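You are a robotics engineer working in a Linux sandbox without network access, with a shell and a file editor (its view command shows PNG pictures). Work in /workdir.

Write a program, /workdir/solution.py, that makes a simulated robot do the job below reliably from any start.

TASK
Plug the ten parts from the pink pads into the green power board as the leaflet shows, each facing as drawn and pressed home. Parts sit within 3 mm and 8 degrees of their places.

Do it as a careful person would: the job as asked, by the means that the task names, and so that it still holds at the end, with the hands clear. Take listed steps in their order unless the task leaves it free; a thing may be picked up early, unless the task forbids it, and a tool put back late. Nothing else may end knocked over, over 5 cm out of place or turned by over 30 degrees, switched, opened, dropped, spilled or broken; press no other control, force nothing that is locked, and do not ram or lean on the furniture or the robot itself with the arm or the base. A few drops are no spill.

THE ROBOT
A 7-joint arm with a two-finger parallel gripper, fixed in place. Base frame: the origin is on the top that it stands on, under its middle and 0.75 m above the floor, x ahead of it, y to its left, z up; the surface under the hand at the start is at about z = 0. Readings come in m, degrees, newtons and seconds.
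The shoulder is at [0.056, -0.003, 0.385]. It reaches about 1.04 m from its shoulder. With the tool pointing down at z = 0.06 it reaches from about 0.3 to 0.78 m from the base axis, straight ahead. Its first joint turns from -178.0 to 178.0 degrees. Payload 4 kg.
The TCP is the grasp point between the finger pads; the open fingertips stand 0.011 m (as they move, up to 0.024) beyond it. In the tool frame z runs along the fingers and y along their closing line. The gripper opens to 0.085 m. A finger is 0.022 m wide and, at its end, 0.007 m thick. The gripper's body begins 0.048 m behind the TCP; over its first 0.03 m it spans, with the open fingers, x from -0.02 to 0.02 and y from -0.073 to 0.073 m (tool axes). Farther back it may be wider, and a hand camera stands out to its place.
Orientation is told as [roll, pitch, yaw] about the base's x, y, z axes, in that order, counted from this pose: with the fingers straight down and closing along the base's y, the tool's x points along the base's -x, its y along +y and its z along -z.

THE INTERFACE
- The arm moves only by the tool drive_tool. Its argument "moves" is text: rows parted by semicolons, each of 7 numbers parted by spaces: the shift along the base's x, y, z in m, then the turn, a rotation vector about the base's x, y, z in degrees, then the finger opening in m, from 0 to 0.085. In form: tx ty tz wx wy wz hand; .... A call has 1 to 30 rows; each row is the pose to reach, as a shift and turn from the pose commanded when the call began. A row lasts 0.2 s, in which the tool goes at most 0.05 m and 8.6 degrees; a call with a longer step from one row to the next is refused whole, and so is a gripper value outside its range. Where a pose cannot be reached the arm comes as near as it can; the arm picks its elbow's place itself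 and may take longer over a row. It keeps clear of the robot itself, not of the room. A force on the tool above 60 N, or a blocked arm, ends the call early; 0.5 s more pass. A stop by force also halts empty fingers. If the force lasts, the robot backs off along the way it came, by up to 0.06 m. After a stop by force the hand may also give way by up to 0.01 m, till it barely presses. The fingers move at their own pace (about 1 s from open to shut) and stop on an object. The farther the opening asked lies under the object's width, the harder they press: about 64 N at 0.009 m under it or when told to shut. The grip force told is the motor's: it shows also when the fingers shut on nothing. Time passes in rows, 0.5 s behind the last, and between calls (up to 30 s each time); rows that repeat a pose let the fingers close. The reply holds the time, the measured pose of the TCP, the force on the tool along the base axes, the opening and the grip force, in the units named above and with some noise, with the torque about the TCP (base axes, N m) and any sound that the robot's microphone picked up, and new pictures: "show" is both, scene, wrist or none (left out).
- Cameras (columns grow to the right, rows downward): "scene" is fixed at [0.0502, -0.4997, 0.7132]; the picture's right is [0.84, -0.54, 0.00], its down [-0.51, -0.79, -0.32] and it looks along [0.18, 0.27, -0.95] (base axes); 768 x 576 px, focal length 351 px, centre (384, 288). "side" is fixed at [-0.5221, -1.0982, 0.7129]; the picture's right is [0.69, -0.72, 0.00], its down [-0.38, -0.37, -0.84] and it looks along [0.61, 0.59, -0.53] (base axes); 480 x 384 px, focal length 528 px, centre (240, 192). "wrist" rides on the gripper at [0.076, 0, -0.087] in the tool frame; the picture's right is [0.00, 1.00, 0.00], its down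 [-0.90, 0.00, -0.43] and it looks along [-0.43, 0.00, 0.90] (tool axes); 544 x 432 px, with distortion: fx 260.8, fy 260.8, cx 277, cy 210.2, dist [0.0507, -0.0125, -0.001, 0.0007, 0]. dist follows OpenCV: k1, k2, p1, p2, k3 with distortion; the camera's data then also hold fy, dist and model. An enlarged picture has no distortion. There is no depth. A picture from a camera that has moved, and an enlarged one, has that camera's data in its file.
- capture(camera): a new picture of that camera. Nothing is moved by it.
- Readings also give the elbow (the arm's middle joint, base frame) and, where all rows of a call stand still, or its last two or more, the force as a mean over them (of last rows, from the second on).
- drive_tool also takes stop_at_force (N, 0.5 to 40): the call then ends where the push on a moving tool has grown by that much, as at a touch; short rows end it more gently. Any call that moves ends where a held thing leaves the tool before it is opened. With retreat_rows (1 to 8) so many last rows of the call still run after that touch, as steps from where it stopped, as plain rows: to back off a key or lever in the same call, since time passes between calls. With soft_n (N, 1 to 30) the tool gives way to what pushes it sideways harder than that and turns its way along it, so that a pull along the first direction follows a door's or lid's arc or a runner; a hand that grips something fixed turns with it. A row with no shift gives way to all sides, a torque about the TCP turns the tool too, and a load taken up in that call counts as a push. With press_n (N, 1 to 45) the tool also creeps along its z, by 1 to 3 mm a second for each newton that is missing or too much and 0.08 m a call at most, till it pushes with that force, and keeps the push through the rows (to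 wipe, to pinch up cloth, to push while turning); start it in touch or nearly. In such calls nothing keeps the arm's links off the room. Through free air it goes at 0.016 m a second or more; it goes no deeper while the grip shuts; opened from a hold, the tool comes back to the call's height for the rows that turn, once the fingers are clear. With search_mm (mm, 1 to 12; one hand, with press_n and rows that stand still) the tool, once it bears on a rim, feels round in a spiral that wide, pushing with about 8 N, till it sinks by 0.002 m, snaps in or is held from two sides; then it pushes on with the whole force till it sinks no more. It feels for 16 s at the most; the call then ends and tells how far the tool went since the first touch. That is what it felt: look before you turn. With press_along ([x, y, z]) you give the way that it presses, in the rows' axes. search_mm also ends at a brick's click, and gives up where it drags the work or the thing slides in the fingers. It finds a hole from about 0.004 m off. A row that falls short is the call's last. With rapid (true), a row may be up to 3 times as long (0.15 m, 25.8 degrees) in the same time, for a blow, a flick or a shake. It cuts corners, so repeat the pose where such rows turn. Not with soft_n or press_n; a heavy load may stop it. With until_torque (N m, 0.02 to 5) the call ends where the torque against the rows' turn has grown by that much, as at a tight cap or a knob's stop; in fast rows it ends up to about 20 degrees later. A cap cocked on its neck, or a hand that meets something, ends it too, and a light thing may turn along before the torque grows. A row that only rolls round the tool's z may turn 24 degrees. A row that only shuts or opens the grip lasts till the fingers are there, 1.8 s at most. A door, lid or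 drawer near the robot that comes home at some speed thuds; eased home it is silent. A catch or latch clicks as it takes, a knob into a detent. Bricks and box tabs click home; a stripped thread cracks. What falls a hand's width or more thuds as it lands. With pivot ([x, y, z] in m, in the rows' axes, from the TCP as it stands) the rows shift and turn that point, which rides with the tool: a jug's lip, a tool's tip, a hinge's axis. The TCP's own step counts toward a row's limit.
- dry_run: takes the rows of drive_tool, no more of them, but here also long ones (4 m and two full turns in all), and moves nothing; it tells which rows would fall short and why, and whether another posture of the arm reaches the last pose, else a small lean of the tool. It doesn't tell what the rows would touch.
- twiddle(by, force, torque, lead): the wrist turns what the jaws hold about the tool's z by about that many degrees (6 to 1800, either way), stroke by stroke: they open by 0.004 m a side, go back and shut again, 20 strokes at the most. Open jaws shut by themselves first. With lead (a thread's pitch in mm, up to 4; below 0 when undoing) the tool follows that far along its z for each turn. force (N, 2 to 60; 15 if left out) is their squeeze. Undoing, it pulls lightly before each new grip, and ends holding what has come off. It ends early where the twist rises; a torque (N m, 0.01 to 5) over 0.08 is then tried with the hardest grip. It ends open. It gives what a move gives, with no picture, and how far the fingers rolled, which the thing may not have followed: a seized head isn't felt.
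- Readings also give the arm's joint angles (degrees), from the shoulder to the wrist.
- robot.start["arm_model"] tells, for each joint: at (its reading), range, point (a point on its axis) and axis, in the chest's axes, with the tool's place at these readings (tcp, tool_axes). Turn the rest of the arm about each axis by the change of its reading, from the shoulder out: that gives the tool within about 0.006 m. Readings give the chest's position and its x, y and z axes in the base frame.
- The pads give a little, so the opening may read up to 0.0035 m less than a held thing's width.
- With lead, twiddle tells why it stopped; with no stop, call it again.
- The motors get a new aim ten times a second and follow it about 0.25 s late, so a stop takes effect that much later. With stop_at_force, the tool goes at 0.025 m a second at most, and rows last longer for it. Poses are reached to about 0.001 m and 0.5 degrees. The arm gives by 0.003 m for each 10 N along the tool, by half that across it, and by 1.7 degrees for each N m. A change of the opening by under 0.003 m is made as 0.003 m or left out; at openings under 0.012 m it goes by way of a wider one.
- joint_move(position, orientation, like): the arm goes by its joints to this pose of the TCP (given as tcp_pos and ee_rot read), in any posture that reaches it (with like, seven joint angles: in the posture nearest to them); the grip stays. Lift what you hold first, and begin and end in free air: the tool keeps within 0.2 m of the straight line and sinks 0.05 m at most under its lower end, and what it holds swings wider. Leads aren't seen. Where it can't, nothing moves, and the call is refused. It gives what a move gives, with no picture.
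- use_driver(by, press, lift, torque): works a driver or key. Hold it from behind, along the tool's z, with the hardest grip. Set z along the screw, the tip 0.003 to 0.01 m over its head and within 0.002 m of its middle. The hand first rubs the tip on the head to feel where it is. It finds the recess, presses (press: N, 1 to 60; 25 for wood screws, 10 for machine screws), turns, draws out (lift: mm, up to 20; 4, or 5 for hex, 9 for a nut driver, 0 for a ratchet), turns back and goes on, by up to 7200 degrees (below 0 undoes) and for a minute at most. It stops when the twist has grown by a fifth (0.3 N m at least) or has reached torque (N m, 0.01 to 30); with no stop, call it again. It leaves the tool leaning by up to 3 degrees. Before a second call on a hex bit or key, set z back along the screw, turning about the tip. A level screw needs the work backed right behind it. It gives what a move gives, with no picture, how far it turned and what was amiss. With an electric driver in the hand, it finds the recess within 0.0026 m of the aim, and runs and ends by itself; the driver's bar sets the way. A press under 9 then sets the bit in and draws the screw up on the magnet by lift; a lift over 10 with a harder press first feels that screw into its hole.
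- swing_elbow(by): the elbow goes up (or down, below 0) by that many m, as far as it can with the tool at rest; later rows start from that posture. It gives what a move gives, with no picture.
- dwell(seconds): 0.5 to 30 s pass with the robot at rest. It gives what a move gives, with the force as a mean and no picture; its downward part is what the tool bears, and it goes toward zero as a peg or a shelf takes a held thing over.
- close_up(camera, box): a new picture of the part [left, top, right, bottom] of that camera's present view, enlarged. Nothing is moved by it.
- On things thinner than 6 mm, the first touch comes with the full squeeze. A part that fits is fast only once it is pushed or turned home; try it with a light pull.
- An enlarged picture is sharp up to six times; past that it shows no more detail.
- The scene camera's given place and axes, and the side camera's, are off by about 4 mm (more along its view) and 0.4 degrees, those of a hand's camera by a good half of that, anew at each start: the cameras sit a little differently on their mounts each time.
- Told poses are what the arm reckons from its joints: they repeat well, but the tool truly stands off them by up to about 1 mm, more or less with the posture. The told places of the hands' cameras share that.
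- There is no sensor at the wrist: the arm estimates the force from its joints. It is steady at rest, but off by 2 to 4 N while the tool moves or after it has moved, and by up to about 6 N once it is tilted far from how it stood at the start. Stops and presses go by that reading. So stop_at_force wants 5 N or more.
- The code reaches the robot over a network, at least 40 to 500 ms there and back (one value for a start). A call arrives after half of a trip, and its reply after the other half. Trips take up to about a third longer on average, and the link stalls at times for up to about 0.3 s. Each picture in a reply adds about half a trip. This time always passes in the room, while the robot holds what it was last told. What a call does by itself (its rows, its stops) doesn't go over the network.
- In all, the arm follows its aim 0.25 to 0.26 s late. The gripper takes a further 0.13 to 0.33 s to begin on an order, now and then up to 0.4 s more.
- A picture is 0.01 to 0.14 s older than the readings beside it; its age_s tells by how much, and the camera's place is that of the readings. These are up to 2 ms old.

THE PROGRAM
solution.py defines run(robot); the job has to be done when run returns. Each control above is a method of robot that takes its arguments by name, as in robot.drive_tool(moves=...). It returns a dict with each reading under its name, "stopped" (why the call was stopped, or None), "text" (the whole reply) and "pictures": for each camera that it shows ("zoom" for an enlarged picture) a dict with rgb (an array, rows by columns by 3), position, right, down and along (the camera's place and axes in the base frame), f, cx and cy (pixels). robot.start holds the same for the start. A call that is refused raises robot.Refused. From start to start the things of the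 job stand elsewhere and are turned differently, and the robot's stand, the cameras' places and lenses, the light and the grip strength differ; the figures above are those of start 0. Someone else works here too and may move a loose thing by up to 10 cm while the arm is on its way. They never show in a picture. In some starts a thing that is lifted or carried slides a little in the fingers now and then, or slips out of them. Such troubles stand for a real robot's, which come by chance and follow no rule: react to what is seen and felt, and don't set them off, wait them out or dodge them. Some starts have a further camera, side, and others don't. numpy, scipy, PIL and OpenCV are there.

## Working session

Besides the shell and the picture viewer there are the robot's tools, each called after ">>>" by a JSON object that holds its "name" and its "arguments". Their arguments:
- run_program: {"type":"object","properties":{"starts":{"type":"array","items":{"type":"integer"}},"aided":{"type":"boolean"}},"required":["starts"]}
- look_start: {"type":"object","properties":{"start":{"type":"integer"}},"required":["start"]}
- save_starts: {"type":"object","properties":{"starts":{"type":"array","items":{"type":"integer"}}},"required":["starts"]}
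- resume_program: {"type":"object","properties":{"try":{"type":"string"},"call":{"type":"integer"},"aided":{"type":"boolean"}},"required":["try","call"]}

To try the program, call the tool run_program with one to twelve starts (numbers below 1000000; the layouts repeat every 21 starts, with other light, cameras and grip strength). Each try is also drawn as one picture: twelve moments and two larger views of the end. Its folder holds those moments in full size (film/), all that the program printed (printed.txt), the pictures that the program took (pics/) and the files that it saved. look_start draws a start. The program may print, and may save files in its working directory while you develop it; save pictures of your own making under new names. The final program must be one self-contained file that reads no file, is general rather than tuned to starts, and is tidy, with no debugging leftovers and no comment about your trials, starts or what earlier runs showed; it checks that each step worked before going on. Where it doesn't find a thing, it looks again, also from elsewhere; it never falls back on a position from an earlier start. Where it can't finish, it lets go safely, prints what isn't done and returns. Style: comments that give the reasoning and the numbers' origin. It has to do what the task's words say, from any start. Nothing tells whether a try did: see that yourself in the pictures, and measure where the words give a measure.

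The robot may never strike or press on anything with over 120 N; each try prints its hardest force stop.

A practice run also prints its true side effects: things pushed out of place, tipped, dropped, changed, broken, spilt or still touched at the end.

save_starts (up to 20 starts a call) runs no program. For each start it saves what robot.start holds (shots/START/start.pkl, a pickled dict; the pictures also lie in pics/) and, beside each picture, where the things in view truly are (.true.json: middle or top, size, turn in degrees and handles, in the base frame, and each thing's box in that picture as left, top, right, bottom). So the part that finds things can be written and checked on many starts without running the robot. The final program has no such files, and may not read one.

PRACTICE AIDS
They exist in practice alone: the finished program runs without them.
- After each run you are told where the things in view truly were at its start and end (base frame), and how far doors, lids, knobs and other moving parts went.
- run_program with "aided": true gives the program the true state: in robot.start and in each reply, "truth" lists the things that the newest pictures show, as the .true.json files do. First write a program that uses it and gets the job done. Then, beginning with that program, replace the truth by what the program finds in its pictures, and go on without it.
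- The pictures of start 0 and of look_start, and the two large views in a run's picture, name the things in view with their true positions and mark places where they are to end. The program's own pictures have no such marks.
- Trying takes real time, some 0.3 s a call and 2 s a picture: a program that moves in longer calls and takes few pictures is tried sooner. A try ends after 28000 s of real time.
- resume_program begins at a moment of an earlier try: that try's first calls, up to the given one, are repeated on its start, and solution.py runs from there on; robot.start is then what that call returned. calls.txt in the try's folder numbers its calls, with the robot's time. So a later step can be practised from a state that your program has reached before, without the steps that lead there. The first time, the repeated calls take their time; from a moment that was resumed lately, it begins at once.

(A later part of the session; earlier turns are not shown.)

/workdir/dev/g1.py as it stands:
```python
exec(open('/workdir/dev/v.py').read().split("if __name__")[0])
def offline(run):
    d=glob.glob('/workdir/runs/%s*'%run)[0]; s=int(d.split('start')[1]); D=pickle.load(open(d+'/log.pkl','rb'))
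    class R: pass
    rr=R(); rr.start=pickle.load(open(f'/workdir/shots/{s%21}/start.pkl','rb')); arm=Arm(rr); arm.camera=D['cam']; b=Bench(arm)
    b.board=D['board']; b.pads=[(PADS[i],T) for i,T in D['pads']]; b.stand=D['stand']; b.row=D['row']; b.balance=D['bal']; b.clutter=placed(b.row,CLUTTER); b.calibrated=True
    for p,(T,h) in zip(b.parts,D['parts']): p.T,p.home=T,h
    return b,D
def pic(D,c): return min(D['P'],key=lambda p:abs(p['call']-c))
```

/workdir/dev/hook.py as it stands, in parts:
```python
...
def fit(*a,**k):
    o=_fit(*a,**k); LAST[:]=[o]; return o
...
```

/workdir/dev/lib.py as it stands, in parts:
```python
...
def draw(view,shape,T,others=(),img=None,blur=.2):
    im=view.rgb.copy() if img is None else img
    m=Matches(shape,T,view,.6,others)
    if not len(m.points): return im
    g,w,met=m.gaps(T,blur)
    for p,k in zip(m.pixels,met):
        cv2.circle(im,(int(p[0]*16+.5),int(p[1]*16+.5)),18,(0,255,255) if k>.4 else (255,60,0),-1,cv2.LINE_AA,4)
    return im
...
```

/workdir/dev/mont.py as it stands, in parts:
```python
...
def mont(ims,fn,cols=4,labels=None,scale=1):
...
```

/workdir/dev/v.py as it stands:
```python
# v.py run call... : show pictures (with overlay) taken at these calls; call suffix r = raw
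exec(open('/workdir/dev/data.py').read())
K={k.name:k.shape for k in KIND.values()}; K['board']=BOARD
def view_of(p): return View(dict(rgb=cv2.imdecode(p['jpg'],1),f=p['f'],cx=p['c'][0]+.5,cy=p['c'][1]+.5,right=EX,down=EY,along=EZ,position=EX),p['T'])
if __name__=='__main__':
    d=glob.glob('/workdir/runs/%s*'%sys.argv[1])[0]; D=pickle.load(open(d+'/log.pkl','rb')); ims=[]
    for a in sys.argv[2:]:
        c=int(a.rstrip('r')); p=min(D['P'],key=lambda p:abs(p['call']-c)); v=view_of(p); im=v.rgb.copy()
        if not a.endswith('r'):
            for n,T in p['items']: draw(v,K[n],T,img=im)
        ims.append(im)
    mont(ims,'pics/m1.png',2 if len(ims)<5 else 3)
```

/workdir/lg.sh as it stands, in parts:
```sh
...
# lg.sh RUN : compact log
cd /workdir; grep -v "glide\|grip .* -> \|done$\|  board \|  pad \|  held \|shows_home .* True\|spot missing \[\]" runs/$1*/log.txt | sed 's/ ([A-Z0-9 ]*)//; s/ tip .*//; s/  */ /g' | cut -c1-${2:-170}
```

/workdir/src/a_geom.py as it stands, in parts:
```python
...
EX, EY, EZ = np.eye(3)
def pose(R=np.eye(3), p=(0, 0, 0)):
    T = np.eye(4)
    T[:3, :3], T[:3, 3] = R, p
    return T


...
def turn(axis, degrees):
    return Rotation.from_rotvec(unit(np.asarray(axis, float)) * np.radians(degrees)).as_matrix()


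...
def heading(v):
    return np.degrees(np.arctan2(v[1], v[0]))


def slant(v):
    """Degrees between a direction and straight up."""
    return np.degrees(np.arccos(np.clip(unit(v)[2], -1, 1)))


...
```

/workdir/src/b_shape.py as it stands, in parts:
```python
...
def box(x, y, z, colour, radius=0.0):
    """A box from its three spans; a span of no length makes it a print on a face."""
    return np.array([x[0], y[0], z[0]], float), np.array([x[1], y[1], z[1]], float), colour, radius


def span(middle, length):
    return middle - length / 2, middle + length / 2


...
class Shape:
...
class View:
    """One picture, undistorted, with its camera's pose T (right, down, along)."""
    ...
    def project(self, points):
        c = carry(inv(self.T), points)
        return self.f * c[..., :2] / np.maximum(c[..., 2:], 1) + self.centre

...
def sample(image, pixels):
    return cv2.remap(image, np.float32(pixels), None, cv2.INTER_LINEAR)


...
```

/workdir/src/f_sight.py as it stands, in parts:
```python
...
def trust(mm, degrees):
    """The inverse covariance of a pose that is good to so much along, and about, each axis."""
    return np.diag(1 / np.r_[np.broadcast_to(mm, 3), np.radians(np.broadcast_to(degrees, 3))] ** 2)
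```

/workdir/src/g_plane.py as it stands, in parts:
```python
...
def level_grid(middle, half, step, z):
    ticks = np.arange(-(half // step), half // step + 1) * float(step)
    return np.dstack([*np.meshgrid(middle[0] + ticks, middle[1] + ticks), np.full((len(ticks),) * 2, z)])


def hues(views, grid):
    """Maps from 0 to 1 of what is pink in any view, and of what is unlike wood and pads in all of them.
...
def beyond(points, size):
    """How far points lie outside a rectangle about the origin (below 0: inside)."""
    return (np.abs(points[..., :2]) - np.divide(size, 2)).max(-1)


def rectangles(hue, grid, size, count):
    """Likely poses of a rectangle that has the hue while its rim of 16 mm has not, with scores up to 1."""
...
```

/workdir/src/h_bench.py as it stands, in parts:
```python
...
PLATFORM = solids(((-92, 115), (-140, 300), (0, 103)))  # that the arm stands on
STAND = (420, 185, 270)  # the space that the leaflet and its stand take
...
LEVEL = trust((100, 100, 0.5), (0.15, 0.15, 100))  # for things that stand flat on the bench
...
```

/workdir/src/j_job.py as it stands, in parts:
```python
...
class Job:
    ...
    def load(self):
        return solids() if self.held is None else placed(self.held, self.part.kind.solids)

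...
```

>>> {"name": "run_program", "arguments": {"starts": [213,214,215,216,218,219,220,221]}}

```text
start 213: the program ran to its end; ended at 172 s after 92 calls; force stops 0; side effects: none; picture: runs/042_start213/film.png
truly, at the start (base frame, m): power board middle [0.057, -0.43, 0.016], turned -99.0 degrees; controller module middle [0.099, -0.184, 0.018], turned -96.0 degrees; display module middle [0.121, -0.279, 0.01], turned 94.0 degrees; driver module middle [0.046, -0.17, 0.022], turned -6.0 degrees; driver module middle [0.031, -0.253, 0.022], turned -96.0 degrees; radio module middle [-0.013, -0.206, 0.03], turned -96.0 degrees; relay middle [0.032, -0.578, 0.014], turned -12.0 degrees; relay middle [0.095, -0.687, 0.025], turned 0.0 degrees; red blade fuse middle [0.041, -0.687, 0.02], turned -90.0 degrees; blue blade fuse middle [0.129, -0.685, 0.007], turned 47.0 degrees; terminal plug middle [-0.009, -0.684, 0.013], turned 105.0 degrees; relay pad middle [0.045, -0.645, 0.009], turned -90.0 degrees; module pad middle [0.043, -0.212, 0.011], turned -96.0 degrees; pliers middle [0.208, -0.583, 0.008], turned -73.0 degrees; lamp circuit board middle [0.225, -0.42, 0.011], turned -99.0 degrees; solder reel middle [0.215, -0.325, 0.011], turned -90.0 degrees
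truly, at the end (base frame, m): power board middle [-0.012, -0.43, 0.016], turned -100.0 degrees; controller module middle [0.099, -0.184, 0.018], turned -96.0 degrees; display module middle [0.121, -0.279, 0.01], turned 94.0 degrees; driver module middle [0.046, -0.17, 0.022], turned -6.0 degrees; driver module middle [0.031, -0.253, 0.022], turned -96.0 degrees; radio module middle [-0.013, -0.206, 0.03], turned -96.0 degrees; relay middle [0.032, -0.578, 0.014], turned -12.0 degrees; relay middle [0.095, -0.687, 0.025], turned 0.0 degrees; red blade fuse middle [0.041, -0.687, 0.02], turned -90.0 degrees; blue blade fuse middle [0.129, -0.685, 0.007], turned 47.0 degrees; terminal plug middle [-0.009, -0.684, 0.013], turned 105.0 degrees; relay pad middle [0.045, -0.645, 0.009], turned -90.0 degrees; pliers middle [0.208, -0.583, 0.008], turned -73.0 degrees; cross screwdriver middle [0.205, -0.79, 0.015], turned -101.0 degrees; blue wire offcut middle [0.277, -0.683, 0.001]; lamp circuit board middle [0.225, -0.42, 0.011], turned -99.0 degrees
truly, parts that move: brass wool slides from 0 (shut) to 12 (open) mm: -0 at the start, -0 to -0 on the way, -0 at the end
.L....LL.L 216

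start 214: the program ran to its end; ended at 146 s after 85 calls; force stops 0; side effects: none; picture: runs/042_start214/film.png
truly, at the start (base frame, m): power board middle [0.018, -0.434, 0.016], turned -89.0 degrees; controller module middle [0.064, -0.172, 0.018], turned -86.0 degrees; display module middle [0.065, -0.247, 0.018], turned 4.0 degrees; driver module middle [0.009, -0.167, 0.022], turned 4.0 degrees; driver module middle [0.009, -0.251, 0.022], turned -86.0 degrees; radio module middle [-0.042, -0.212, 0.03], turned -86.0 degrees; relay middle [0.126, -0.731, 0.012], turned -29.0 degrees; relay middle [0.093, -0.686, 0.025], turned -1.0 degrees; red blade fuse middle [0.039, -0.684, 0.02], turned -91.0 degrees; blue blade fuse middle [-0.026, -0.71, 0.008], turned 68.0 degrees; terminal plug middle [0.035, -0.616, 0.013], turned -97.0 degrees; lamp circuit board middle [0.225, -0.42, 0.011], turned -99.0 degrees; pin header offcut middle [0.176, -0.361, 0.001], turned -110.0 degrees; solder reel middle [0.215, -0.325, 0.011], turned -90.0 degrees; brass wool middle [0.33, -0.39, 0.022], slid to -0.0 (shut 0.0, open 0.012); pin header offcut middle [0.273, -0.481, 0.001], turned -60.0 degrees
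truly, at the end (base frame, m): power board middle [0.018, -0.434, 0.016], turned -89.0 degrees; controller module middle [0.064, -0.172, 0.018], turned -86.0 degrees; display module middle [0.065, -0.247, 0.018], turned 4.0 degrees; driver module middle [0.009, -0.167, 0.022], turned 4.0 degrees; driver module middle [0.009, -0.251, 0.022], turned -86.0 degrees; radio module middle [-0.042, -0.212, 0.03], turned -86.0 degrees; relay middle [0.126, -0.731, 0.012], turned -29.0 degrees; relay middle [0.093, -0.686, 0.025], turned -1.0 degrees; red blade fuse middle [0.039, -0.684, 0.02], turned -91.0 degrees; blue blade fuse middle [-0.026, -0.71, 0.008], turned 68.0 degrees; terminal plug middle [0.035, -0.616, 0.013], turned -97.0 degrees; relay pad middle [0.044, -0.642, 0.009], turned -91.0 degrees; pliers middle [0.208, -0.583, 0.008], turned -73.0 degrees; lamp circuit board middle [0.225, -0.42, 0.011], turned -99.0 degrees; cross screwdriver middle [0.205, -0.79, 0.015], turned -101.0 degrees; white wire offcut middle [0.296, -0.744, 0.001]
truly, parts that move: brass wool slides from 0 (shut) to 12 (open) mm: -0 at the start, -0 to -0 on the way, -0 at the end
.....L.L.L 184

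start 215: the program ran to its end; ended at 91 s after 51 calls; force stops 0; side effects: none; picture: runs/042_start215/film.png
truly, at the start (base frame, m): power board middle [0.07, -0.418, 0.016], turned -91.0 degrees; controller module middle [0.099, -0.175, 0.018], turned -93.0 degrees; display module middle [0.09, -0.249, 0.018], turned -3.0 degrees; driver module middle [0.045, -0.162, 0.022], turned -3.0 degrees; driver module middle [0.034, -0.246, 0.022], turned -93.0 degrees; radio module middle [-0.012, -0.201, 0.03], turned -93.0 degrees; relay middle [-0.001, -0.66, 0.014], turned -131.0 degrees; relay middle [0.103, -0.668, 0.025], turned 0.0 degrees; red blade fuse middle [0.049, -0.668, 0.02], turned -90.0 degrees; blue blade fuse middle [0.065, -0.7, 0.008], turned 73.0 degrees; terminal plug middle [0.01, -0.564, 0.013], turned 86.0 degrees; relay pad middle [0.053, -0.626, 0.009], turned -90.0 degrees; lamp circuit board middle [0.225, -0.42, 0.011], turned -99.0 degrees; pliers middle [0.208, -0.583, 0.008], turned -73.0 degrees; solder reel middle [0.215, -0.325, 0.011], turned -90.0 degrees; module pad middle [0.045, -0.205, 0.011], turned -93.0 degrees
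truly, at the end (base frame, m): power board middle [0.07, -0.418, 0.016], turned -91.0 degrees; controller module middle [0.099, -0.175, 0.018], turned -93.0 degrees; display module middle [0.09, -0.249, 0.018], turned -3.0 degrees; driver module middle [0.045, -0.162, 0.022], turned -3.0 degrees; driver module middle [0.034, -0.246, 0.022], turned -93.0 degrees; radio module middle [-0.012, -0.201, 0.03], turned -93.0 degrees; relay middle [-0.001, -0.66, 0.014], turned -131.0 degrees; relay middle [0.103, -0.668, 0.025], turned 0.0 degrees; red blade fuse middle [0.049, -0.668, 0.02], turned -90.0 degrees; blue blade fuse middle [0.065, -0.7, 0.008], turned 73.0 degrees; terminal plug middle [0.01, -0.564, 0.013], turned 86.0 degrees; relay pad middle [0.053, -0.626, 0.009], turned -90.0 degrees; pliers middle [0.208, -0.583, 0.008], turned -73.0 degrees; lamp circuit board middle [0.225, -0.42, 0.011], turned -99.0 degrees; pin header offcut middle [0.176, -0.361, 0.001], turned -110.0 degrees; pin header offcut middle [0.273, -0.481, 0.001], turned -60.0 degrees
truly, parts that move: brass wool slides from 0 (shut) to 12 (open) mm: -0 at the start, -0 to -0 on the way, -0 at the end
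.....L.L.L 114

start 216: the program ran to its end; ended at 191 s after 119 calls; force stops 0; side effects: none; picture: runs/042_start216/film.png
truly, at the start (base frame, m): power board middle [0.05, -0.43, 0.016], turned -90.0 degrees; controller module middle [0.081, -0.174, 0.018], turned -87.0 degrees; display module middle [0.119, -0.264, 0.01], turned -106.0 degrees; driver module middle [0.026, -0.168, 0.022], turned 3.0 degrees; driver module middle [0.025, -0.252, 0.022], turned -87.0 degrees; radio module middle [-0.026, -0.213, 0.03], turned -87.0 degrees; relay middle [0.037, -0.571, 0.014], turned -5.0 degrees; relay middle [0.095, -0.687, 0.025], turned 0.0 degrees; red blade fuse middle [0.041, -0.687, 0.02], turned -90.0 degrees; blue blade fuse middle [0.15, -0.714, 0.002], turned -74.0 degrees; terminal plug middle [0.037, -0.732, 0.007], turned 179.0 degrees; lamp circuit board middle [0.225, -0.42, 0.011], turned -99.0 degrees; pliers middle [0.208, -0.583, 0.008], turned -73.0 degrees; pin header offcut middle [0.273, -0.481, 0.001], turned -60.0 degrees; pin header offcut middle [0.29, -0.464, 0.001], turned 10.0 degrees; brass wool middle [0.33, -0.39, 0.022], slid to -0.0 (shut 0.0, open 0.012)
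truly, at the end (base frame, m): power board middle [0.05, -0.43, 0.016], turned -90.0 degrees; controller module middle [0.081, -0.174, 0.018], turned -87.0 degrees; display module middle [0.119, -0.264, 0.01], turned -106.0 degrees; driver module middle [0.026, -0.168, 0.022], turned 3.0 degrees; driver module middle [0.025, -0.252, 0.022], turned -87.0 degrees; radio module middle [-0.026, -0.213, 0.03], turned -87.0 degrees; relay middle [0.037, -0.571, 0.014], turned -5.0 degrees; relay middle [0.095, -0.687, 0.025], turned 0.0 degrees; red blade fuse middle [0.041, -0.687, 0.02], turned -90.0 degrees; blue blade fuse middle [0.15, -0.714, 0.002], turned -74.0 degrees; terminal plug middle [0.037, -0.732, 0.007], turned 179.0 degrees; relay pad middle [0.045, -0.645, 0.009], turned -90.0 degrees; pliers middle [0.208, -0.583, 0.008], turned -73.0 degrees; cross screwdriver middle [0.205, -0.79, 0.015], turned -101.0 degrees; white wire offcut middle [0.296, -0.744, 0.001]; power board leaflet middle [0.015, -0.968, 0.133], turned -89.0 degrees
truly, parts that move: brass wool slides from 0 (shut) to 12 (open) mm: -0 at the start, -0 to -0 on the way, -0 at the end; fume extractor switch turns from -10 (shut) to 10 (open) degrees: -10 at the start, -10 to -10 on the way, -10 at the end
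.LL.LL.L.L 256

start 218: the program ran to its end; ended at 86 s after 56 calls; force stops 0; side effects: none; picture: runs/042_start218/film.png
truly, at the start (base frame, m): power board middle [0.028, -0.424, 0.016], turned -96.0 degrees; controller module middle [0.115, -0.17, 0.018], turned -91.0 degrees; display module middle [0.11, -0.245, 0.018], turned -1.0 degrees; driver module middle [0.061, -0.16, 0.022], turned -1.0 degrees; driver module middle [0.036, -0.265, 0.014], turned -44.0 degrees; relay middle [0.02, -0.577, 0.014], turned 20.0 degrees; relay middle [0.108, -0.688, 0.025], turned -1.0 degrees; red blade fuse middle [0.054, -0.687, 0.02], turned -91.0 degrees; blue blade fuse middle [0.022, -0.61, 0.008], turned 173.0 degrees; terminal plug middle [0.027, -0.688, 0.013], turned -45.0 degrees; fume extractor switch middle [0.52, -0.495, 0.149], turned to -10.0 degrees (shut -10.0, open 10.0); brass wool middle [0.33, -0.39, 0.022], slid to -0.0 (shut 0.0, open 0.012); brass tip cleaner middle [0.33, -0.39, 0.015], turned -90.0 degrees; pin header offcut middle [0.29, -0.464, 0.001], turned 10.0 degrees; soldering iron middle [0.404, -0.31, 0.036], turned 0.0 degrees; extractor rotor middle [0.513, -0.45, 0.074], turned to 0.0 degrees (shut 0.0, open 360.0)
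truly, at the end (base frame, m): power board middle [0.028, -0.424, 0.016], turned -96.0 degrees; controller module middle [0.115, -0.17, 0.018], turned -91.0 degrees; display module middle [0.11, -0.245, 0.018], turned -1.0 degrees; driver module middle [0.061, -0.16, 0.022], turned -1.0 degrees; driver module middle [0.036, -0.265, 0.014], turned -44.0 degrees; relay middle [0.02, -0.577, 0.014], turned 20.0 degrees; relay middle [0.108, -0.688, 0.025], turned -1.0 degrees; red blade fuse middle [0.054, -0.687, 0.02], turned -91.0 degrees; blue blade fuse middle [0.022, -0.61, 0.008], turned 173.0 degrees; terminal plug middle [0.027, -0.688, 0.013], turned -45.0 degrees; relay pad middle [0.059, -0.645, 0.009], turned -91.0 degrees; pliers middle [0.208, -0.583, 0.008], turned -73.0 degrees; cross screwdriver middle [0.205, -0.79, 0.015], turned -101.0 degrees; insulating tape middle [0.33, -0.7, 0.01], turned -90.0 degrees; lamp circuit board middle [0.225, -0.42, 0.011], turned -99.0 degrees; steel parts dish middle [0.36, -0.56, 0.022], turned -90.0 degrees
truly, parts that move: fume extractor switch turns from -10 (shut) to 10 (open) degrees: -10 at the start, -10 to -10 on the way, -10 at the end; brass wool slides from 0 (shut) to 12 (open) mm: -0 at the start, -0 to -0 on the way, -0 at the end; extractor rotor turns from 0 (shut) to 360 (open) degrees: 0 at the start, 0 to 0 on the way, 0 at the end; soldering station switch turns from -10 (shut) to 10 (open) degrees: -10 at the start, -10 to -10 on the way, -10 at the end
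..L..L.L.L 114

start 219: the program ran to its end; ended at 9 s after 8 calls; force stops 0; side effects: none; picture: runs/042_start219/film.png
truly, at the start (base frame, m): power board middle [0.066, -0.431, 0.016], turned -92.0 degrees; controller module middle [0.088, -0.17, 0.018], turned -85.0 degrees; display module middle [0.113, -0.275, 0.012], turned 127.0 degrees; driver module middle [0.033, -0.165, 0.022], turned 5.0 degrees; driver module middle [0.035, -0.25, 0.022], turned -85.0 degrees; radio module middle [-0.018, -0.213, 0.03], turned -85.0 degrees; relay middle [0.068, -0.601, 0.014], turned 0.0 degrees; relay middle [0.095, -0.687, 0.025], turned 0.0 degrees; red blade fuse middle [0.041, -0.687, 0.02], turned -90.0 degrees; blue blade fuse middle [0.105, -0.572, 0.008], turned 24.0 degrees; terminal plug middle [-0.014, -0.597, 0.013], turned 144.0 degrees; pin header offcut middle [0.176, -0.361, 0.001], turned -110.0 degrees; lamp circuit board middle [0.225, -0.42, 0.011], turned -99.0 degrees; solder reel middle [0.215, -0.325, 0.011], turned -90.0 degrees; pliers middle [0.208, -0.583, 0.008], turned -73.0 degrees; pin header offcut middle [0.273, -0.481, 0.001], turned -60.0 degrees
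truly, at the end (base frame, m): power board middle [0.066, -0.431, 0.016], turned -92.0 degrees; controller module middle [0.088, -0.17, 0.018], turned -85.0 degrees; display module middle [0.113, -0.275, 0.012], turned 127.0 degrees; driver module middle [0.033, -0.165, 0.022], turned 5.0 degrees; driver module middle [0.035, -0.25, 0.022], turned -85.0 degrees; radio module middle [-0.018, -0.213, 0.03], turned -85.0 degrees; relay middle [0.068, -0.601, 0.014], turned 0.0 degrees; relay middle [0.095, -0.687, 0.025], turned 0.0 degrees; red blade fuse middle [0.041, -0.687, 0.02], turned -90.0 degrees; blue blade fuse middle [0.105, -0.572, 0.008], turned 24.0 degrees; terminal plug middle [-0.014, -0.597, 0.013], turned 144.0 degrees; pliers middle [0.208, -0.583, 0.008], turned -73.0 degrees; blue wire offcut middle [0.277, -0.683, 0.001]; steel parts dish middle [0.36, -0.56, 0.022], turned -90.0 degrees; lamp circuit board middle [0.225, -0.42, 0.011], turned -99.0 degrees; relay pad middle [0.045, -0.645, 0.009], turned -90.0 degrees
Traceback (most recent call last):
  File "solution.py", line 2008, in run
    b.survey()
    ~~~~~~~~^^
  File "solution.py", line 1167, in survey
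    raise Mishap("the pads and the leaflet are not all in sight")
<run_path>.Mishap: the pads and the leaflet are not all in sight

?????????? 15

start 220: the program ran to its end; ended at 85 s after 52 calls; force stops 0; side effects: none; picture: runs/042_start220/film.png
truly, at the start (base frame, m): power board middle [0.067, -0.421, 0.016], turned -84.0 degrees; controller module middle [0.086, -0.176, 0.018], turned -92.0 degrees; display module middle [0.079, -0.251, 0.018], turned -2.0 degrees; driver module middle [0.033, -0.165, 0.022], turned -2.0 degrees; driver module middle [0.023, -0.248, 0.022], turned -92.0 degrees; radio module middle [-0.024, -0.205, 0.03], turned -92.0 degrees; relay middle [0.021, -0.647, 0.014], turned 147.0 degrees; relay middle [0.101, -0.684, 0.025], turned -4.0 degrees; red blade fuse middle [0.048, -0.68, 0.02], turned -94.0 degrees; blue blade fuse middle [-0.031, -0.682, 0.007], turned -92.0 degrees; terminal plug middle [0.034, -0.567, 0.013], turned -167.0 degrees; pliers middle [0.208, -0.583, 0.008], turned -73.0 degrees; lamp circuit board middle [0.225, -0.42, 0.011], turned -99.0 degrees; pin header offcut middle [0.273, -0.481, 0.001], turned -60.0 degrees; pin header offcut middle [0.29, -0.464, 0.001], turned 10.0 degrees; relay pad middle [0.054, -0.639, 0.009], turned -94.0 degrees
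truly, at the end (base frame, m): power board middle [0.067, -0.421, 0.016], turned -84.0 degrees; controller module middle [0.086, -0.176, 0.018], turned -92.0 degrees; display module middle [0.079, -0.251, 0.018], turned -2.0 degrees; driver module middle [0.033, -0.165, 0.022], turned -2.0 degrees; driver module middle [0.023, -0.248, 0.022], turned -92.0 degrees; radio module middle [-0.024, -0.205, 0.03], turned -92.0 degrees; relay middle [0.021, -0.647, 0.014], turned 147.0 degrees; relay middle [0.101, -0.684, 0.025], turned -4.0 degrees; red blade fuse middle [0.048, -0.68, 0.02], turned -94.0 degrees; blue blade fuse middle [-0.031, -0.682, 0.007], turned -92.0 degrees; terminal plug middle [0.034, -0.567, 0.013], turned -167.0 degrees; relay pad middle [0.054, -0.639, 0.009], turned -94.0 degrees; pliers middle [0.208, -0.583, 0.008], turned -73.0 degrees; lamp circuit board middle [0.225, -0.42, 0.011], turned -99.0 degrees; pin header offcut middle [0.176, -0.361, 0.001], turned -110.0 degrees; pin header offcut middle [0.29, -0.464, 0.001], turned 10.0 degrees
truly, parts that move: brass wool slides from 0 (shut) to 12 (open) mm: -0 at the start, -0 to -0 on the way, -0 at the end
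.....L.L.L 113

start 221: the program ran to its end; ended at 88 s after 49 calls; force stops 0; side effects: none; picture: runs/042_start221/film.png
truly, at the start (base frame, m): power board middle [0.062, -0.439, 0.016], turned -94.0 degrees; controller module middle [0.093, -0.178, 0.018], turned -97.0 degrees; display module middle [0.08, -0.252, 0.018], turned -7.0 degrees; driver module middle [0.04, -0.163, 0.022], turned -7.0 degrees; driver module middle [0.025, -0.246, 0.022], turned -97.0 degrees; radio module middle [-0.019, -0.198, 0.03], turned -97.0 degrees; relay middle [0.121, -0.601, 0.014], turned -99.0 degrees; relay middle [0.095, -0.687, 0.025], turned 0.0 degrees; red blade fuse middle [0.041, -0.687, 0.02], turned -90.0 degrees; blue blade fuse middle [-0.024, -0.661, 0.008], turned 1.0 degrees; terminal plug middle [-0.002, -0.696, 0.013], turned 40.0 degrees; relay pad middle [0.045, -0.645, 0.009], turned -90.0 degrees; module pad middle [0.037, -0.205, 0.011], turned -97.0 degrees; pliers middle [0.208, -0.583, 0.008], turned -73.0 degrees; lamp circuit board middle [0.225, -0.42, 0.011], turned -99.0 degrees
truly, at the end (base frame, m): power board middle [0.062, -0.439, 0.016], turned -94.0 degrees; controller module middle [0.093, -0.178, 0.018], turned -97.0 degrees; display module middle [0.08, -0.252, 0.018], turned -7.0 degrees; driver module middle [0.04, -0.163, 0.022], turned -7.0 degrees; driver module middle [0.025, -0.246, 0.022], turned -97.0 degrees; radio module middle [-0.019, -0.198, 0.03], turned -97.0 degrees; relay middle [0.121, -0.601, 0.014], turned -99.0 degrees; relay middle [0.095, -0.687, 0.025], turned 0.0 degrees; red blade fuse middle [0.041, -0.687, 0.02], turned -90.0 degrees; blue blade fuse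 middle [-0.024, -0.661, 0.008], turned 1.0 degrees; terminal plug middle [-0.002, -0.696, 0.013], turned 40.0 degrees; relay pad middle [0.045, -0.645, 0.009], turned -90.0 degrees; pliers middle [0.208, -0.583, 0.008], turned -73.0 degrees; cross screwdriver middle [0.205, -0.79, 0.015], turned -101.0 degrees; blue wire offcut middle [0.277, -0.683, 0.001]; power board leaflet middle [0.035, -0.954, 0.133], turned -90.0 degrees
truly, parts that move: brass wool slides from 0 (shut) to 12 (open) mm: -0 at the start, -0 to -0 on the way, -0 at the end
.....L.L.L 111
```

```bash
cd /workdir; for s in 213 214 215 216 218 219 220 221; do echo "== $s"; grep -v "pad 0\|glide" runs/042_start$s/log.txt | sed 's/ ([A-Z0-9 ]*)//' | cut -c1-110 | tr '\n' ';' | sed 's/inspect //g'; echo; done
```

```text
== 213
[21] board [56.9,-429.8,22.0] -99.1;[33] spot missing [];[38] display True 0.88/0.78 [120.4,-279.0,8.9];[44] relay True 0.47/0.78 [33.5,-569.9,12.9];[50] blue fuse True 0.81/0.82 [126.8,-682.8,7.6];[56] red fuse False -0.84/0.20 [238.2,-322.8,-10.9];[69] board [-12.7,-429.7,22.0] -99.9;[80] spot missing [];[85] red fuse True 0.82/0.71 [41.1,-687.2,16.7];[91] terminal plug True 0.82/0.83 [-12.9,-684.7,12.3];
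== 214
[22] board [18.6,-433.5,22.0] -88.8;[33] spot missing [];[40] relay False -0.01/0.22 [232.8,-605.4,-2.4];[55] board [18.5,-433.4,22.0] -88.9;[66] spot missing ['radio'];[72] relay True 0.41/0.83 [93.4,-685.5,16.1];[78] blue fuse True 0.72/0.89 [-29.1,-709.6,8.2];[84] terminal plug True 0.82/0.89 [39.4,-616.3,12.9];
== 215
[22] board [70.1,-418.8,22.0] -91.0;[33] spot missing [];[38] relay True 0.76/0.77 [3.8,-665.6,13.7];[44] blue fuse True 0.59/0.86 [61.6,-699.2,7.8];[50] terminal plug True 0.79/0.86 [5.4,-563.6,12.8];
== 216
[22] board [49.2,-429.2,22.0] -90.1;[34] spot missing ['radio'];[39] display True 0.91/0.80 [117.4,-263.2,9.5];[53] board [48.9,-429.3,22.0] -90.2;[64] spot missing [];[69] radio True 0.31/0.74 [-25.6,-212.0,17.7];[75] relay False -0.43/0.33 [79.4,-458.8,13.1];[88] board [49.2,-429.2,22.0] -90.2;[99] spot missing [];[105] relay True 0.49/0.80 [93.8,-686.4,16.9];[111] blue fuse True 0.75/0.86 [151.3,-712.2,2.1];[118] terminal plug True 0.77/0.77 [34.9,-735.1,6.2];
== 218
[21] board [28.6,-423.7,22.0] -96.3;[31] spot missing [];[37] driver True 0.85/0.79 [39.6,-261.5,15.0];[43] relay True 0.54/0.82 [17.6,-569.2,13.7];[49] blue fuse True 0.78/0.84 [21.3,-611.8,8.4];[55] terminal plug True 0.77/0.85 [30.1,-684.2,12.9];
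== 219
;
== 220
[22] board [66.9,-421.3,22.0] -83.5;[34] spot missing [];[39] relay True 0.70/0.80 [16.7,-654.1,13.6];[45] blue fuse True 0.88/0.89 [-28.7,-682.0,8.5];[51] terminal plug True 0.78/0.82 [34.8,-571.6,12.9];
== 221
[22] board [62.6,-438.6,22.0] -94.5;[33] spot missing [];[37] relay True 0.69/0.74 [129.5,-601.6,14.0];[42] blue fuse True 0.81/0.86 [-23.5,-657.0,7.5];[48] terminal plug True 0.72/0.83 [-3.5,-693.1,12.6];
```

```bash
cd /workdir && cat > dev/s3.py <<'E'
exec(open('/workdir/dev/v.py').read().split("if __name__")[0])
d=glob.glob('/workdir/runs/%s*'%sys.argv[1])[0]; D=pickle.load(open(d+'/log.pkl','rb'))
V=[view_of(p) for p in D['P'][:4]]
grid=level_grid(D['row'][:3,3],800,4,3); pink,grey=hues(V,grid)
print(D['row'][:3,3],[(T[:2,3],round(s,2)) for T,s in rectangles(pink,grid,(152,152),2)])
grey[beyond(grid - PLATFORM[0, 3], 2 * PLATFORM[0, 4, :2] + 60) < 0] = 0
print([(T[:2,3],round(s,2)) for T,s in rectangles(grey,grid,STAND[:2],3)])
mont([v.rgb for v in V]+[np.uint8(np.dstack([x*255]*3)) for x in (pink,grey)],'pics/m1.png',3)
E
python dev/s3.py 042_start219
cat > dev/s4.py <<'E'
exec(open('/workdir/dev/g1.py').read())
b,D=offline(sys.argv[1])
for p in b.parts: print(p.name,None if p.T is None else (p.T[:3,3],round(slant(p.T[:3,2]))))
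E
python dev/s4.py 042_start214
```

```text
[  42. -429.    0.] [(array([  42., -205.]), np.float32(0.63)), (array([  42., -645.]), np.float32(0.59))]
[(array([754., 327.]), np.float32(0.39)), (array([-210.,   63.]), np.float32(0.38)), (array([754., 175.]), np.float32(0.36))]
controller (MCU) (array([  64.68, -173.03,   16.86]), 3)
display (DISPLAY) (array([  65.41, -247.18,   16.73]), 1)
driver (DRIVE A) (array([   9.76, -166.94,   17.65]), 0)
driver (DRIVE B) (array([   9.76, -251.4 ,   17.73]), 2)
radio (RADIO) (array([ -41.27, -211.93,   16.54]), 2)
relay (RELAY 1) (array([ 130.63, -724.36,   13.13]), 106)
relay (RELAY 2) (array([  93.4 , -685.51,   16.14]), 0)
blue fuse (15 A) (array([ -29.08, -709.61,    8.16]), 87)
red fuse (10 A) (array([  39.82, -684.66,   16.92]), 1)
terminal plug (POWER) (array([  39.39, -616.29,   12.87]), 90)
```

View /workdir/pics/m1.png

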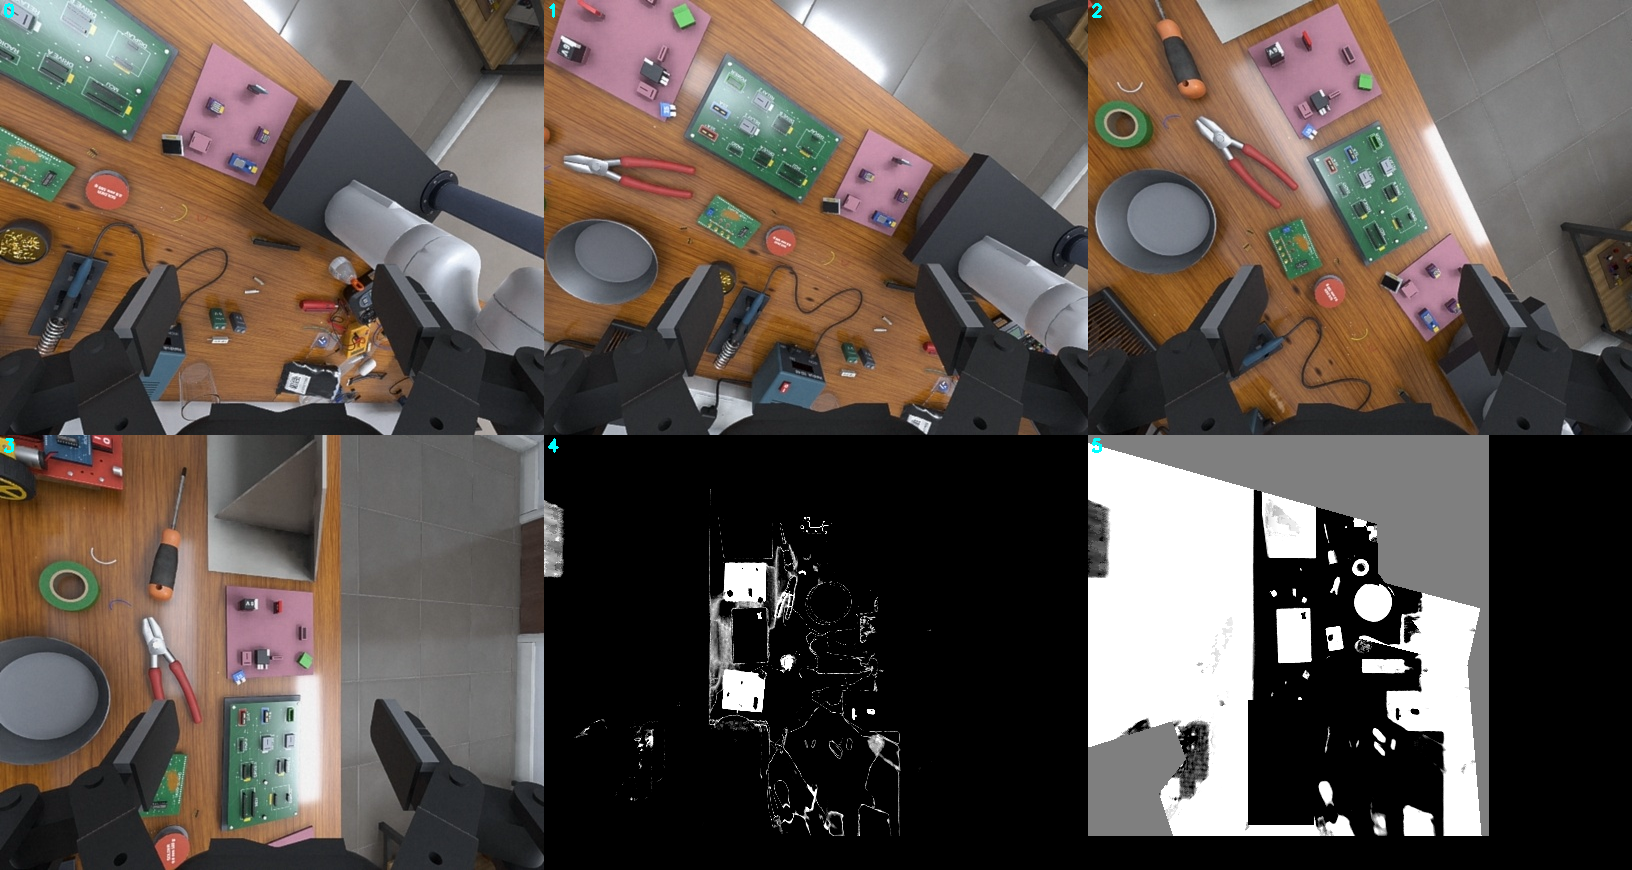

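```bash
cd /workdir && cat > dev/s5.py <<'E'
exec(open('/workdir/dev/v.py').read().split("if __name__")[0])
FOOT=Shape([box(span(0,420),span(0,185),(0,3),"grey")],pitch=5); SHEET=Shape([box(span(0,420),(0,3),(0,297),"grey")],pitch=5)
LEAN=pose(turn(EX,-30),(0,-92.5,3)); ims=[]
for d in sorted(glob.glob('/workdir/runs/04[23]*')+glob.glob('/workdir/runs/03[089]*')):
    D=pickle.load(open(d+'/log.pkl','rb')); V=[view_of(p) for p in D['P'][:4]]
    grid=level_grid(D['row'][:3,3],800,4,3); pink,grey=hues(V,grid)
    pads=[T for T,s in rectangles(pink,grid,(152,152),2)]
    grey[np.min([np.linalg.norm(grid[...,:2]-T[:2,3],axis=2) for T in pads],axis=0)>600]=.5
    grey[beyond(grid - PLATFORM[0, 3], 2 * PLATFORM[0, 4, :2] + 60) < 0] = 0
    o=[]
    for R,s in rectangles(grey,grid,STAND[:2],4):
        oo=[]
        for yaw in (0,180):
            T=R@pose(turn(EZ,yaw)); T,sh=fit(FOOT,T,V,(20,10,5,3),(T,LEVEL),[(SHEET,T@LEAN)]); S=T@LEAN
            oo.append((sh,fit(SHEET,S,V,(6,3),(S,trust(1,.3)))[1],T))
        oo.sort(key=lambda x:-x[0]-x[1]); T=oo[0][2]
        o.append('%.2f:%.2f+%.2f(%.2f+%.2f)'%(s,*oo[0][:2],*oo[1][:2])+('[%d,%d %d]'%(*T[:2,3],heading(T[:3,0])) if oo[0][0]+oo[0][1]>.4 else ''))
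        if len(o)==1 and len(ims)<6: im=draw(V[3],FOOT,T,[(SHEET,T@LEAN)]); ims.append(draw(V[3],SHEET,T@LEAN,img=im))
    print(d[-12:],*o)
mont(ims,'pics/m1.png',3)
E
python dev/s5.py
```

```text
s/030_start2 0.59:0.84+0.59(0.71+0.26)[18,-958 -89] 0.36:0.28+0.21(0.27+0.20)[18,-792 89] 0.35:0.42+0.31(0.29+0.20)[22,-320 90] 0.34:0.30+0.24(0.36+0.18)[11,-525 -92]
s/038_start0 0.64:0.81+0.40(0.74+0.47)[25,-959 91] 0.39:0.72+0.63(0.64+0.02)[-192,-577 90] 0.38:0.52+0.54(0.54+0.06)[-192,-714 90] 0.36:0.45+0.40(0.40+0.41)[26,-1084 91]
s/038_start1 0.65:0.81+0.36(0.79+0.31)[714,-648 -41] 0.42:0.79+0.70(0.66+0.00)[82,-355 134] 0.41:0.64+0.53(0.57+0.01)[276,-552 134] 0.40:0.36+0.42(0.46+0.01)[543,-819 134]
039_start105 0.59:0.82+0.57(0.69+0.25)[16,-957 -89] 0.35:0.62+0.39(0.56+0.00)[-192,-999 90] 0.35:0.29+0.20(0.28+0.16)[14,-817 -90] 0.34:0.29+0.16(0.10+0.15)[22,-521 89]
039_start112 0.56:0.69+0.46(0.62+0.14)[693,-651 -44] 0.44:0.83+0.56(0.70+0.01)[95,-368 135] 0.39:0.82+0.55(0.66+0.04)[279,-551 135] 0.38:0.55+0.34(0.48+0.04)[552,-824 134]
039_start121 0.68:0.80+0.51(0.78+0.37)[39,-974 -90] 0.39:0.41+0.48(0.43+0.32)[39,-1094 -90] 0.38:0.62+0.62(0.58+0.05)[-189,-634 90] 0.38:0.41+0.26(0.39+0.27)[39,-818 89]
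039_start123 0.56:0.85+0.66(0.72+0.26)[38,-955 -93] 0.35:0.43+0.23(0.29+0.11)[54,-385 3] 0.34:0.28+0.21(0.18+0.23)[54,-824 83] 0.34:0.71+0.49(0.65+0.00)[-187,-963 90]
042_start213 0.58:0.84+0.63(0.71+0.23)[40,-938 -88] 0.35:0.67+0.38(0.57+0.00)[-194,-1002 90] 0.34:0.40+0.21(0.39+0.17)[41,-319 -95] 0.33:0.49+0.20(0.28+0.15)[46,-791 -91]
042_start214 0.49:0.80+0.60(0.67+0.24)[29,-963 -89] 0.33:0.54+0.26(0.43+0.19)[37,-539 -89] 0.32:0.47+0.20(0.41+0.21)[36,-337 91] 0.29:0.32+0.20(0.25+0.25)[30,-820 -90]
042_start215 0.61:0.83+0.61(0.69+0.25)[28,-949 -88] 0.36:0.29+0.25(0.29+0.19)[28,-782 89] 0.36:0.65+0.43(0.60+0.00)[-190,-949 90] 0.35:0.33+0.31(0.26+0.24)[37,-520 86]
042_start216 0.41:0.84+0.37(0.88+0.30)[18,-962 90] 0.35:0.63+0.43(0.52+0.09)[-191,-373 90] 0.35:0.28+0.27(0.33+0.19)[-217,157 89] 0.33:0.27+0.18(0.26+0.18)[24,-813 87]
042_start218 0.65:0.78+0.54(0.82+0.40)[34,-963 -93] 0.39:0.61+0.65(0.59+0.08)[-193,-539 89] 0.38:0.77+0.66(0.61+0.12)[-192,-378 89] 0.37:0.57+0.57(0.56+0.09)[-191,-707 89]
042_start219 0.42:0.33+0.14(0.12+0.05)[-212,100 -89] 0.35:0.52+0.44(0.47+0.05)[-189,-822 90] 0.35:0.25+0.35(0.24+0.11)[30,-934 -98] 0.35:0.27+0.20(0.17+0.05)[-190,-107 90]
042_start220 0.41:0.86+0.37(0.89+0.22)[37,-954 87] 0.36:0.69+0.50(0.58+0.13)[-191,-376 90] 0.35:0.35+0.19(0.25+0.18)[-223,172 -90] 0.33:0.43+0.21(0.28+0.30)[39,-801 -91]
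042_start221 0.59:0.84+0.65(0.71+0.24)[34,-942 -90] 0.37:0.27+0.40(0.60+0.00)[-190,-955 89] 0.35:0.49+0.26(0.44+0.22)[35,-783 -90] 0.34:0.74+0.47(0.69+0.05)[-187,-820 90]
```

View /workdir/pics/m1.png

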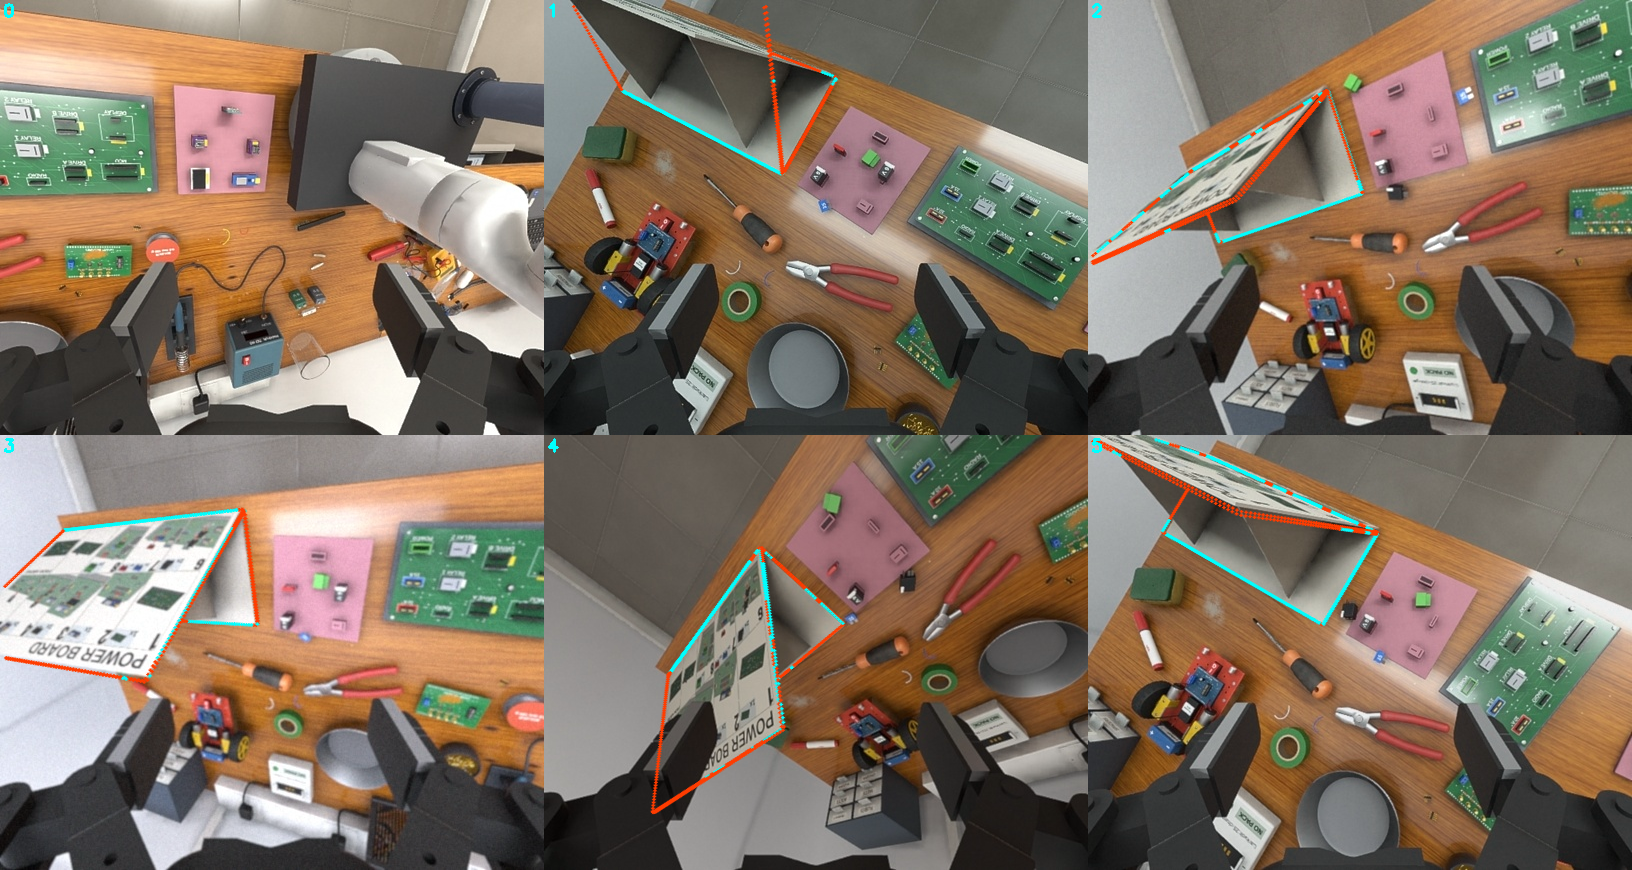

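```bash
cd /workdir && ls runs/042_start219/pics | head -8; cat runs/042_start219/pics/000_scene.json 2>/dev/null | head -c 600; echo
cat > dev/s5.py <<'E'
exec(open('/workdir/dev/v.py').read().split("if __name__")[0])
FOOT=Shape([box(span(0,420),span(0,185),(0,3),"grey")],pitch=5); SHEET=Shape([box(span(0,420),(0,3),(0,297),"grey")],pitch=5)
def start_views(d):
    out=[]
    for c in ('scene','side'):
        f=d+'/pics/000_%s'%c
        if os.path.exists(f+'.png'):
            j=json.load(open(f+'.json')); j['rgb']=cv2.imread(f+'.png')[...,::-1]; out.append(View(j))
    return out
if __name__=='__main__':
  for d in sorted(glob.glob('/workdir/runs/04[23]*')+glob.glob('/workdir/runs/03[089]*')):
    D=pickle.load(open(d+'/log.pkl','rb')); V=[view_of(p) for p in D['P'][:4]]; S=start_views(d)
    grid=level_grid(D['row'][:3,3],800,4,3); pink,_=hues(V,grid); grey=hues(V+S[:1],grid)[1]
    pads=[T for T,s in rectangles(pink,grid,(152,152),2)]
    grey[beyond(grid - PLATFORM[0, 3], 2 * PLATFORM[0, 4, :2] + 60) < 0] = 0
    print(d[-12:],len(S),*['%.2f[%d,%d %d]'%(s,*R[:2,3],heading(R[:3,0])) for R,s in rectangles(grey,grid,STAND[:2],3)])
E
python dev/s5.py
```

```text
000_scene.json
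000_scene.png
000_side.json
000_side.png
000_wrist.json
000_wrist.png
002_zoom.json
002_zoom.png
{"position": [0.2197, -0.6495, 0.553], "right": [0.8233, 0.5676, 0.0], "down": [0.4874, -0.707, -0.5124], "along": [-0.2908, 0.4219, -0.8587], "f": 366.9, "cx": 384.0, "cy": 288.0, "age_s": 0.03}
s/030_start2 2 0.55[19,-968 89] 0.37[-197,-340 90] 0.34[659,-728 90]
s/038_start0 2 0.65[21,-966 90] 0.38[-191,-514 89] 0.38[-191,-698 90]
s/038_start1 2 0.65[711,-650 138] 0.38[283,-562 135] 0.37[411,-686 135]
039_start105 2 0.57[16,-968 90] 0.36[-192,-836 89] 0.35[-192,-380 90]
039_start112 2 0.57[704,-657 134] 0.34[992,-49 136] 0.34[600,-549 133]
039_start121 2 0.65[38,-984 89] 0.37[38,-832 89] 0.36[-190,-852 90]
039_start123 2 0.67[39,-967 85] 0.44[51,-819 86] 0.37[-193,-327 90]
042_start213 2 0.68[52,-953 91] 0.35[-764,239 178] 0.35[228,363 91]
042_start214 2 0.49[33,-979 89] 0.32[197,373 86] 0.32[41,-539 90]
042_start215 2 0.76[32,-958 90] 0.41[28,-810 91] 0.38[36,-1106 90]
042_start216 2 0.61[12,-967 89] 0.37[12,-815 90] 0.36[-192,-379 90]
042_start218 2 0.67[30,-966 87] 0.38[-194,-518 89] 0.36[22,-1114 89]
042_start219 2 0.41[-210,103 90] 0.39[754,327 89] 0.37[58,-957 89]
042_start220 2 0.44[33,-959 87] 0.34[-191,-379 90] 0.33[-191,-595 89]
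042_start221 2 0.59[38,-959 89] 0.37[-194,-323 90] 0.37[-190,-583 89]
```

```bash
cd /workdir && cat > dev/s6.py <<'E'
exec(open('/workdir/dev/s5.py').read().split("if __name__")[0])
ims=[]
for n in('042_start219','042_start220','042_start214'):
    d='/workdir/runs/'+n; D=pickle.load(open(d+'/log.pkl','rb')); V=[view_of(p) for p in D['P'][:4]]; S=start_views(d)
    grid=level_grid((30,-900),400,2,3); grey=hues(V+S[:1],grid)[1]
    ims+=[np.uint8(np.dstack([grey*255]*3)),sample(V[3].rgb,V[3].project(grid)),sample(S[0].rgb,S[0].project(grid))]
mont(ims,'pics/m1.png',3)
E
python dev/s6.py; cat dev/mont.py
```

```text
import pickle,cv2,numpy as np
def mont(ims,fn,cols=4,labels=None,scale=1):
    ims=[cv2.resize(m,None,fx=scale,fy=scale,interpolation=cv2.INTER_AREA if scale<1 else cv2.INTER_CUBIC) if scale!=1 else m for m in ims]
    h=max(m.shape[0] for m in ims); w=max(m.shape[1] for m in ims); cols=min(cols,len(ims)); rows=(len(ims)+cols-1)//cols
    W=np.zeros((h*rows,w*cols,3),np.uint8)
    for i,m in enumerate(ims):
        m=np.ascontiguousarray(m).copy()
        cv2.putText(m,str(labels[i] if labels else i),(3,16),0,.55,(0,255,255),2)
        W[h*(i//cols):h*(i//cols)+m.shape[0],w*(i%cols):w*(i%cols)+m.shape[1]]=m
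    cv2.imwrite(fn,W[...,::-1])Traceback (most recent call last):
  File "/workdir/dev/s6.py", line 1, in <module>
    exec(open('/workdir/dev/s5.py').read().split("if __name__")[0])
    ~~~~^^^^^^^^^^^^^^^^^^^^^^^^^^^^^^^^^^^^^^^^^^^^^^^^^^^^^^^^^^^
  File "<string>", line 1
    exec(open('/workdir/dev/v.py').read().split("
                                                ^
SyntaxError: unterminated string literal (detected at line 1)
```

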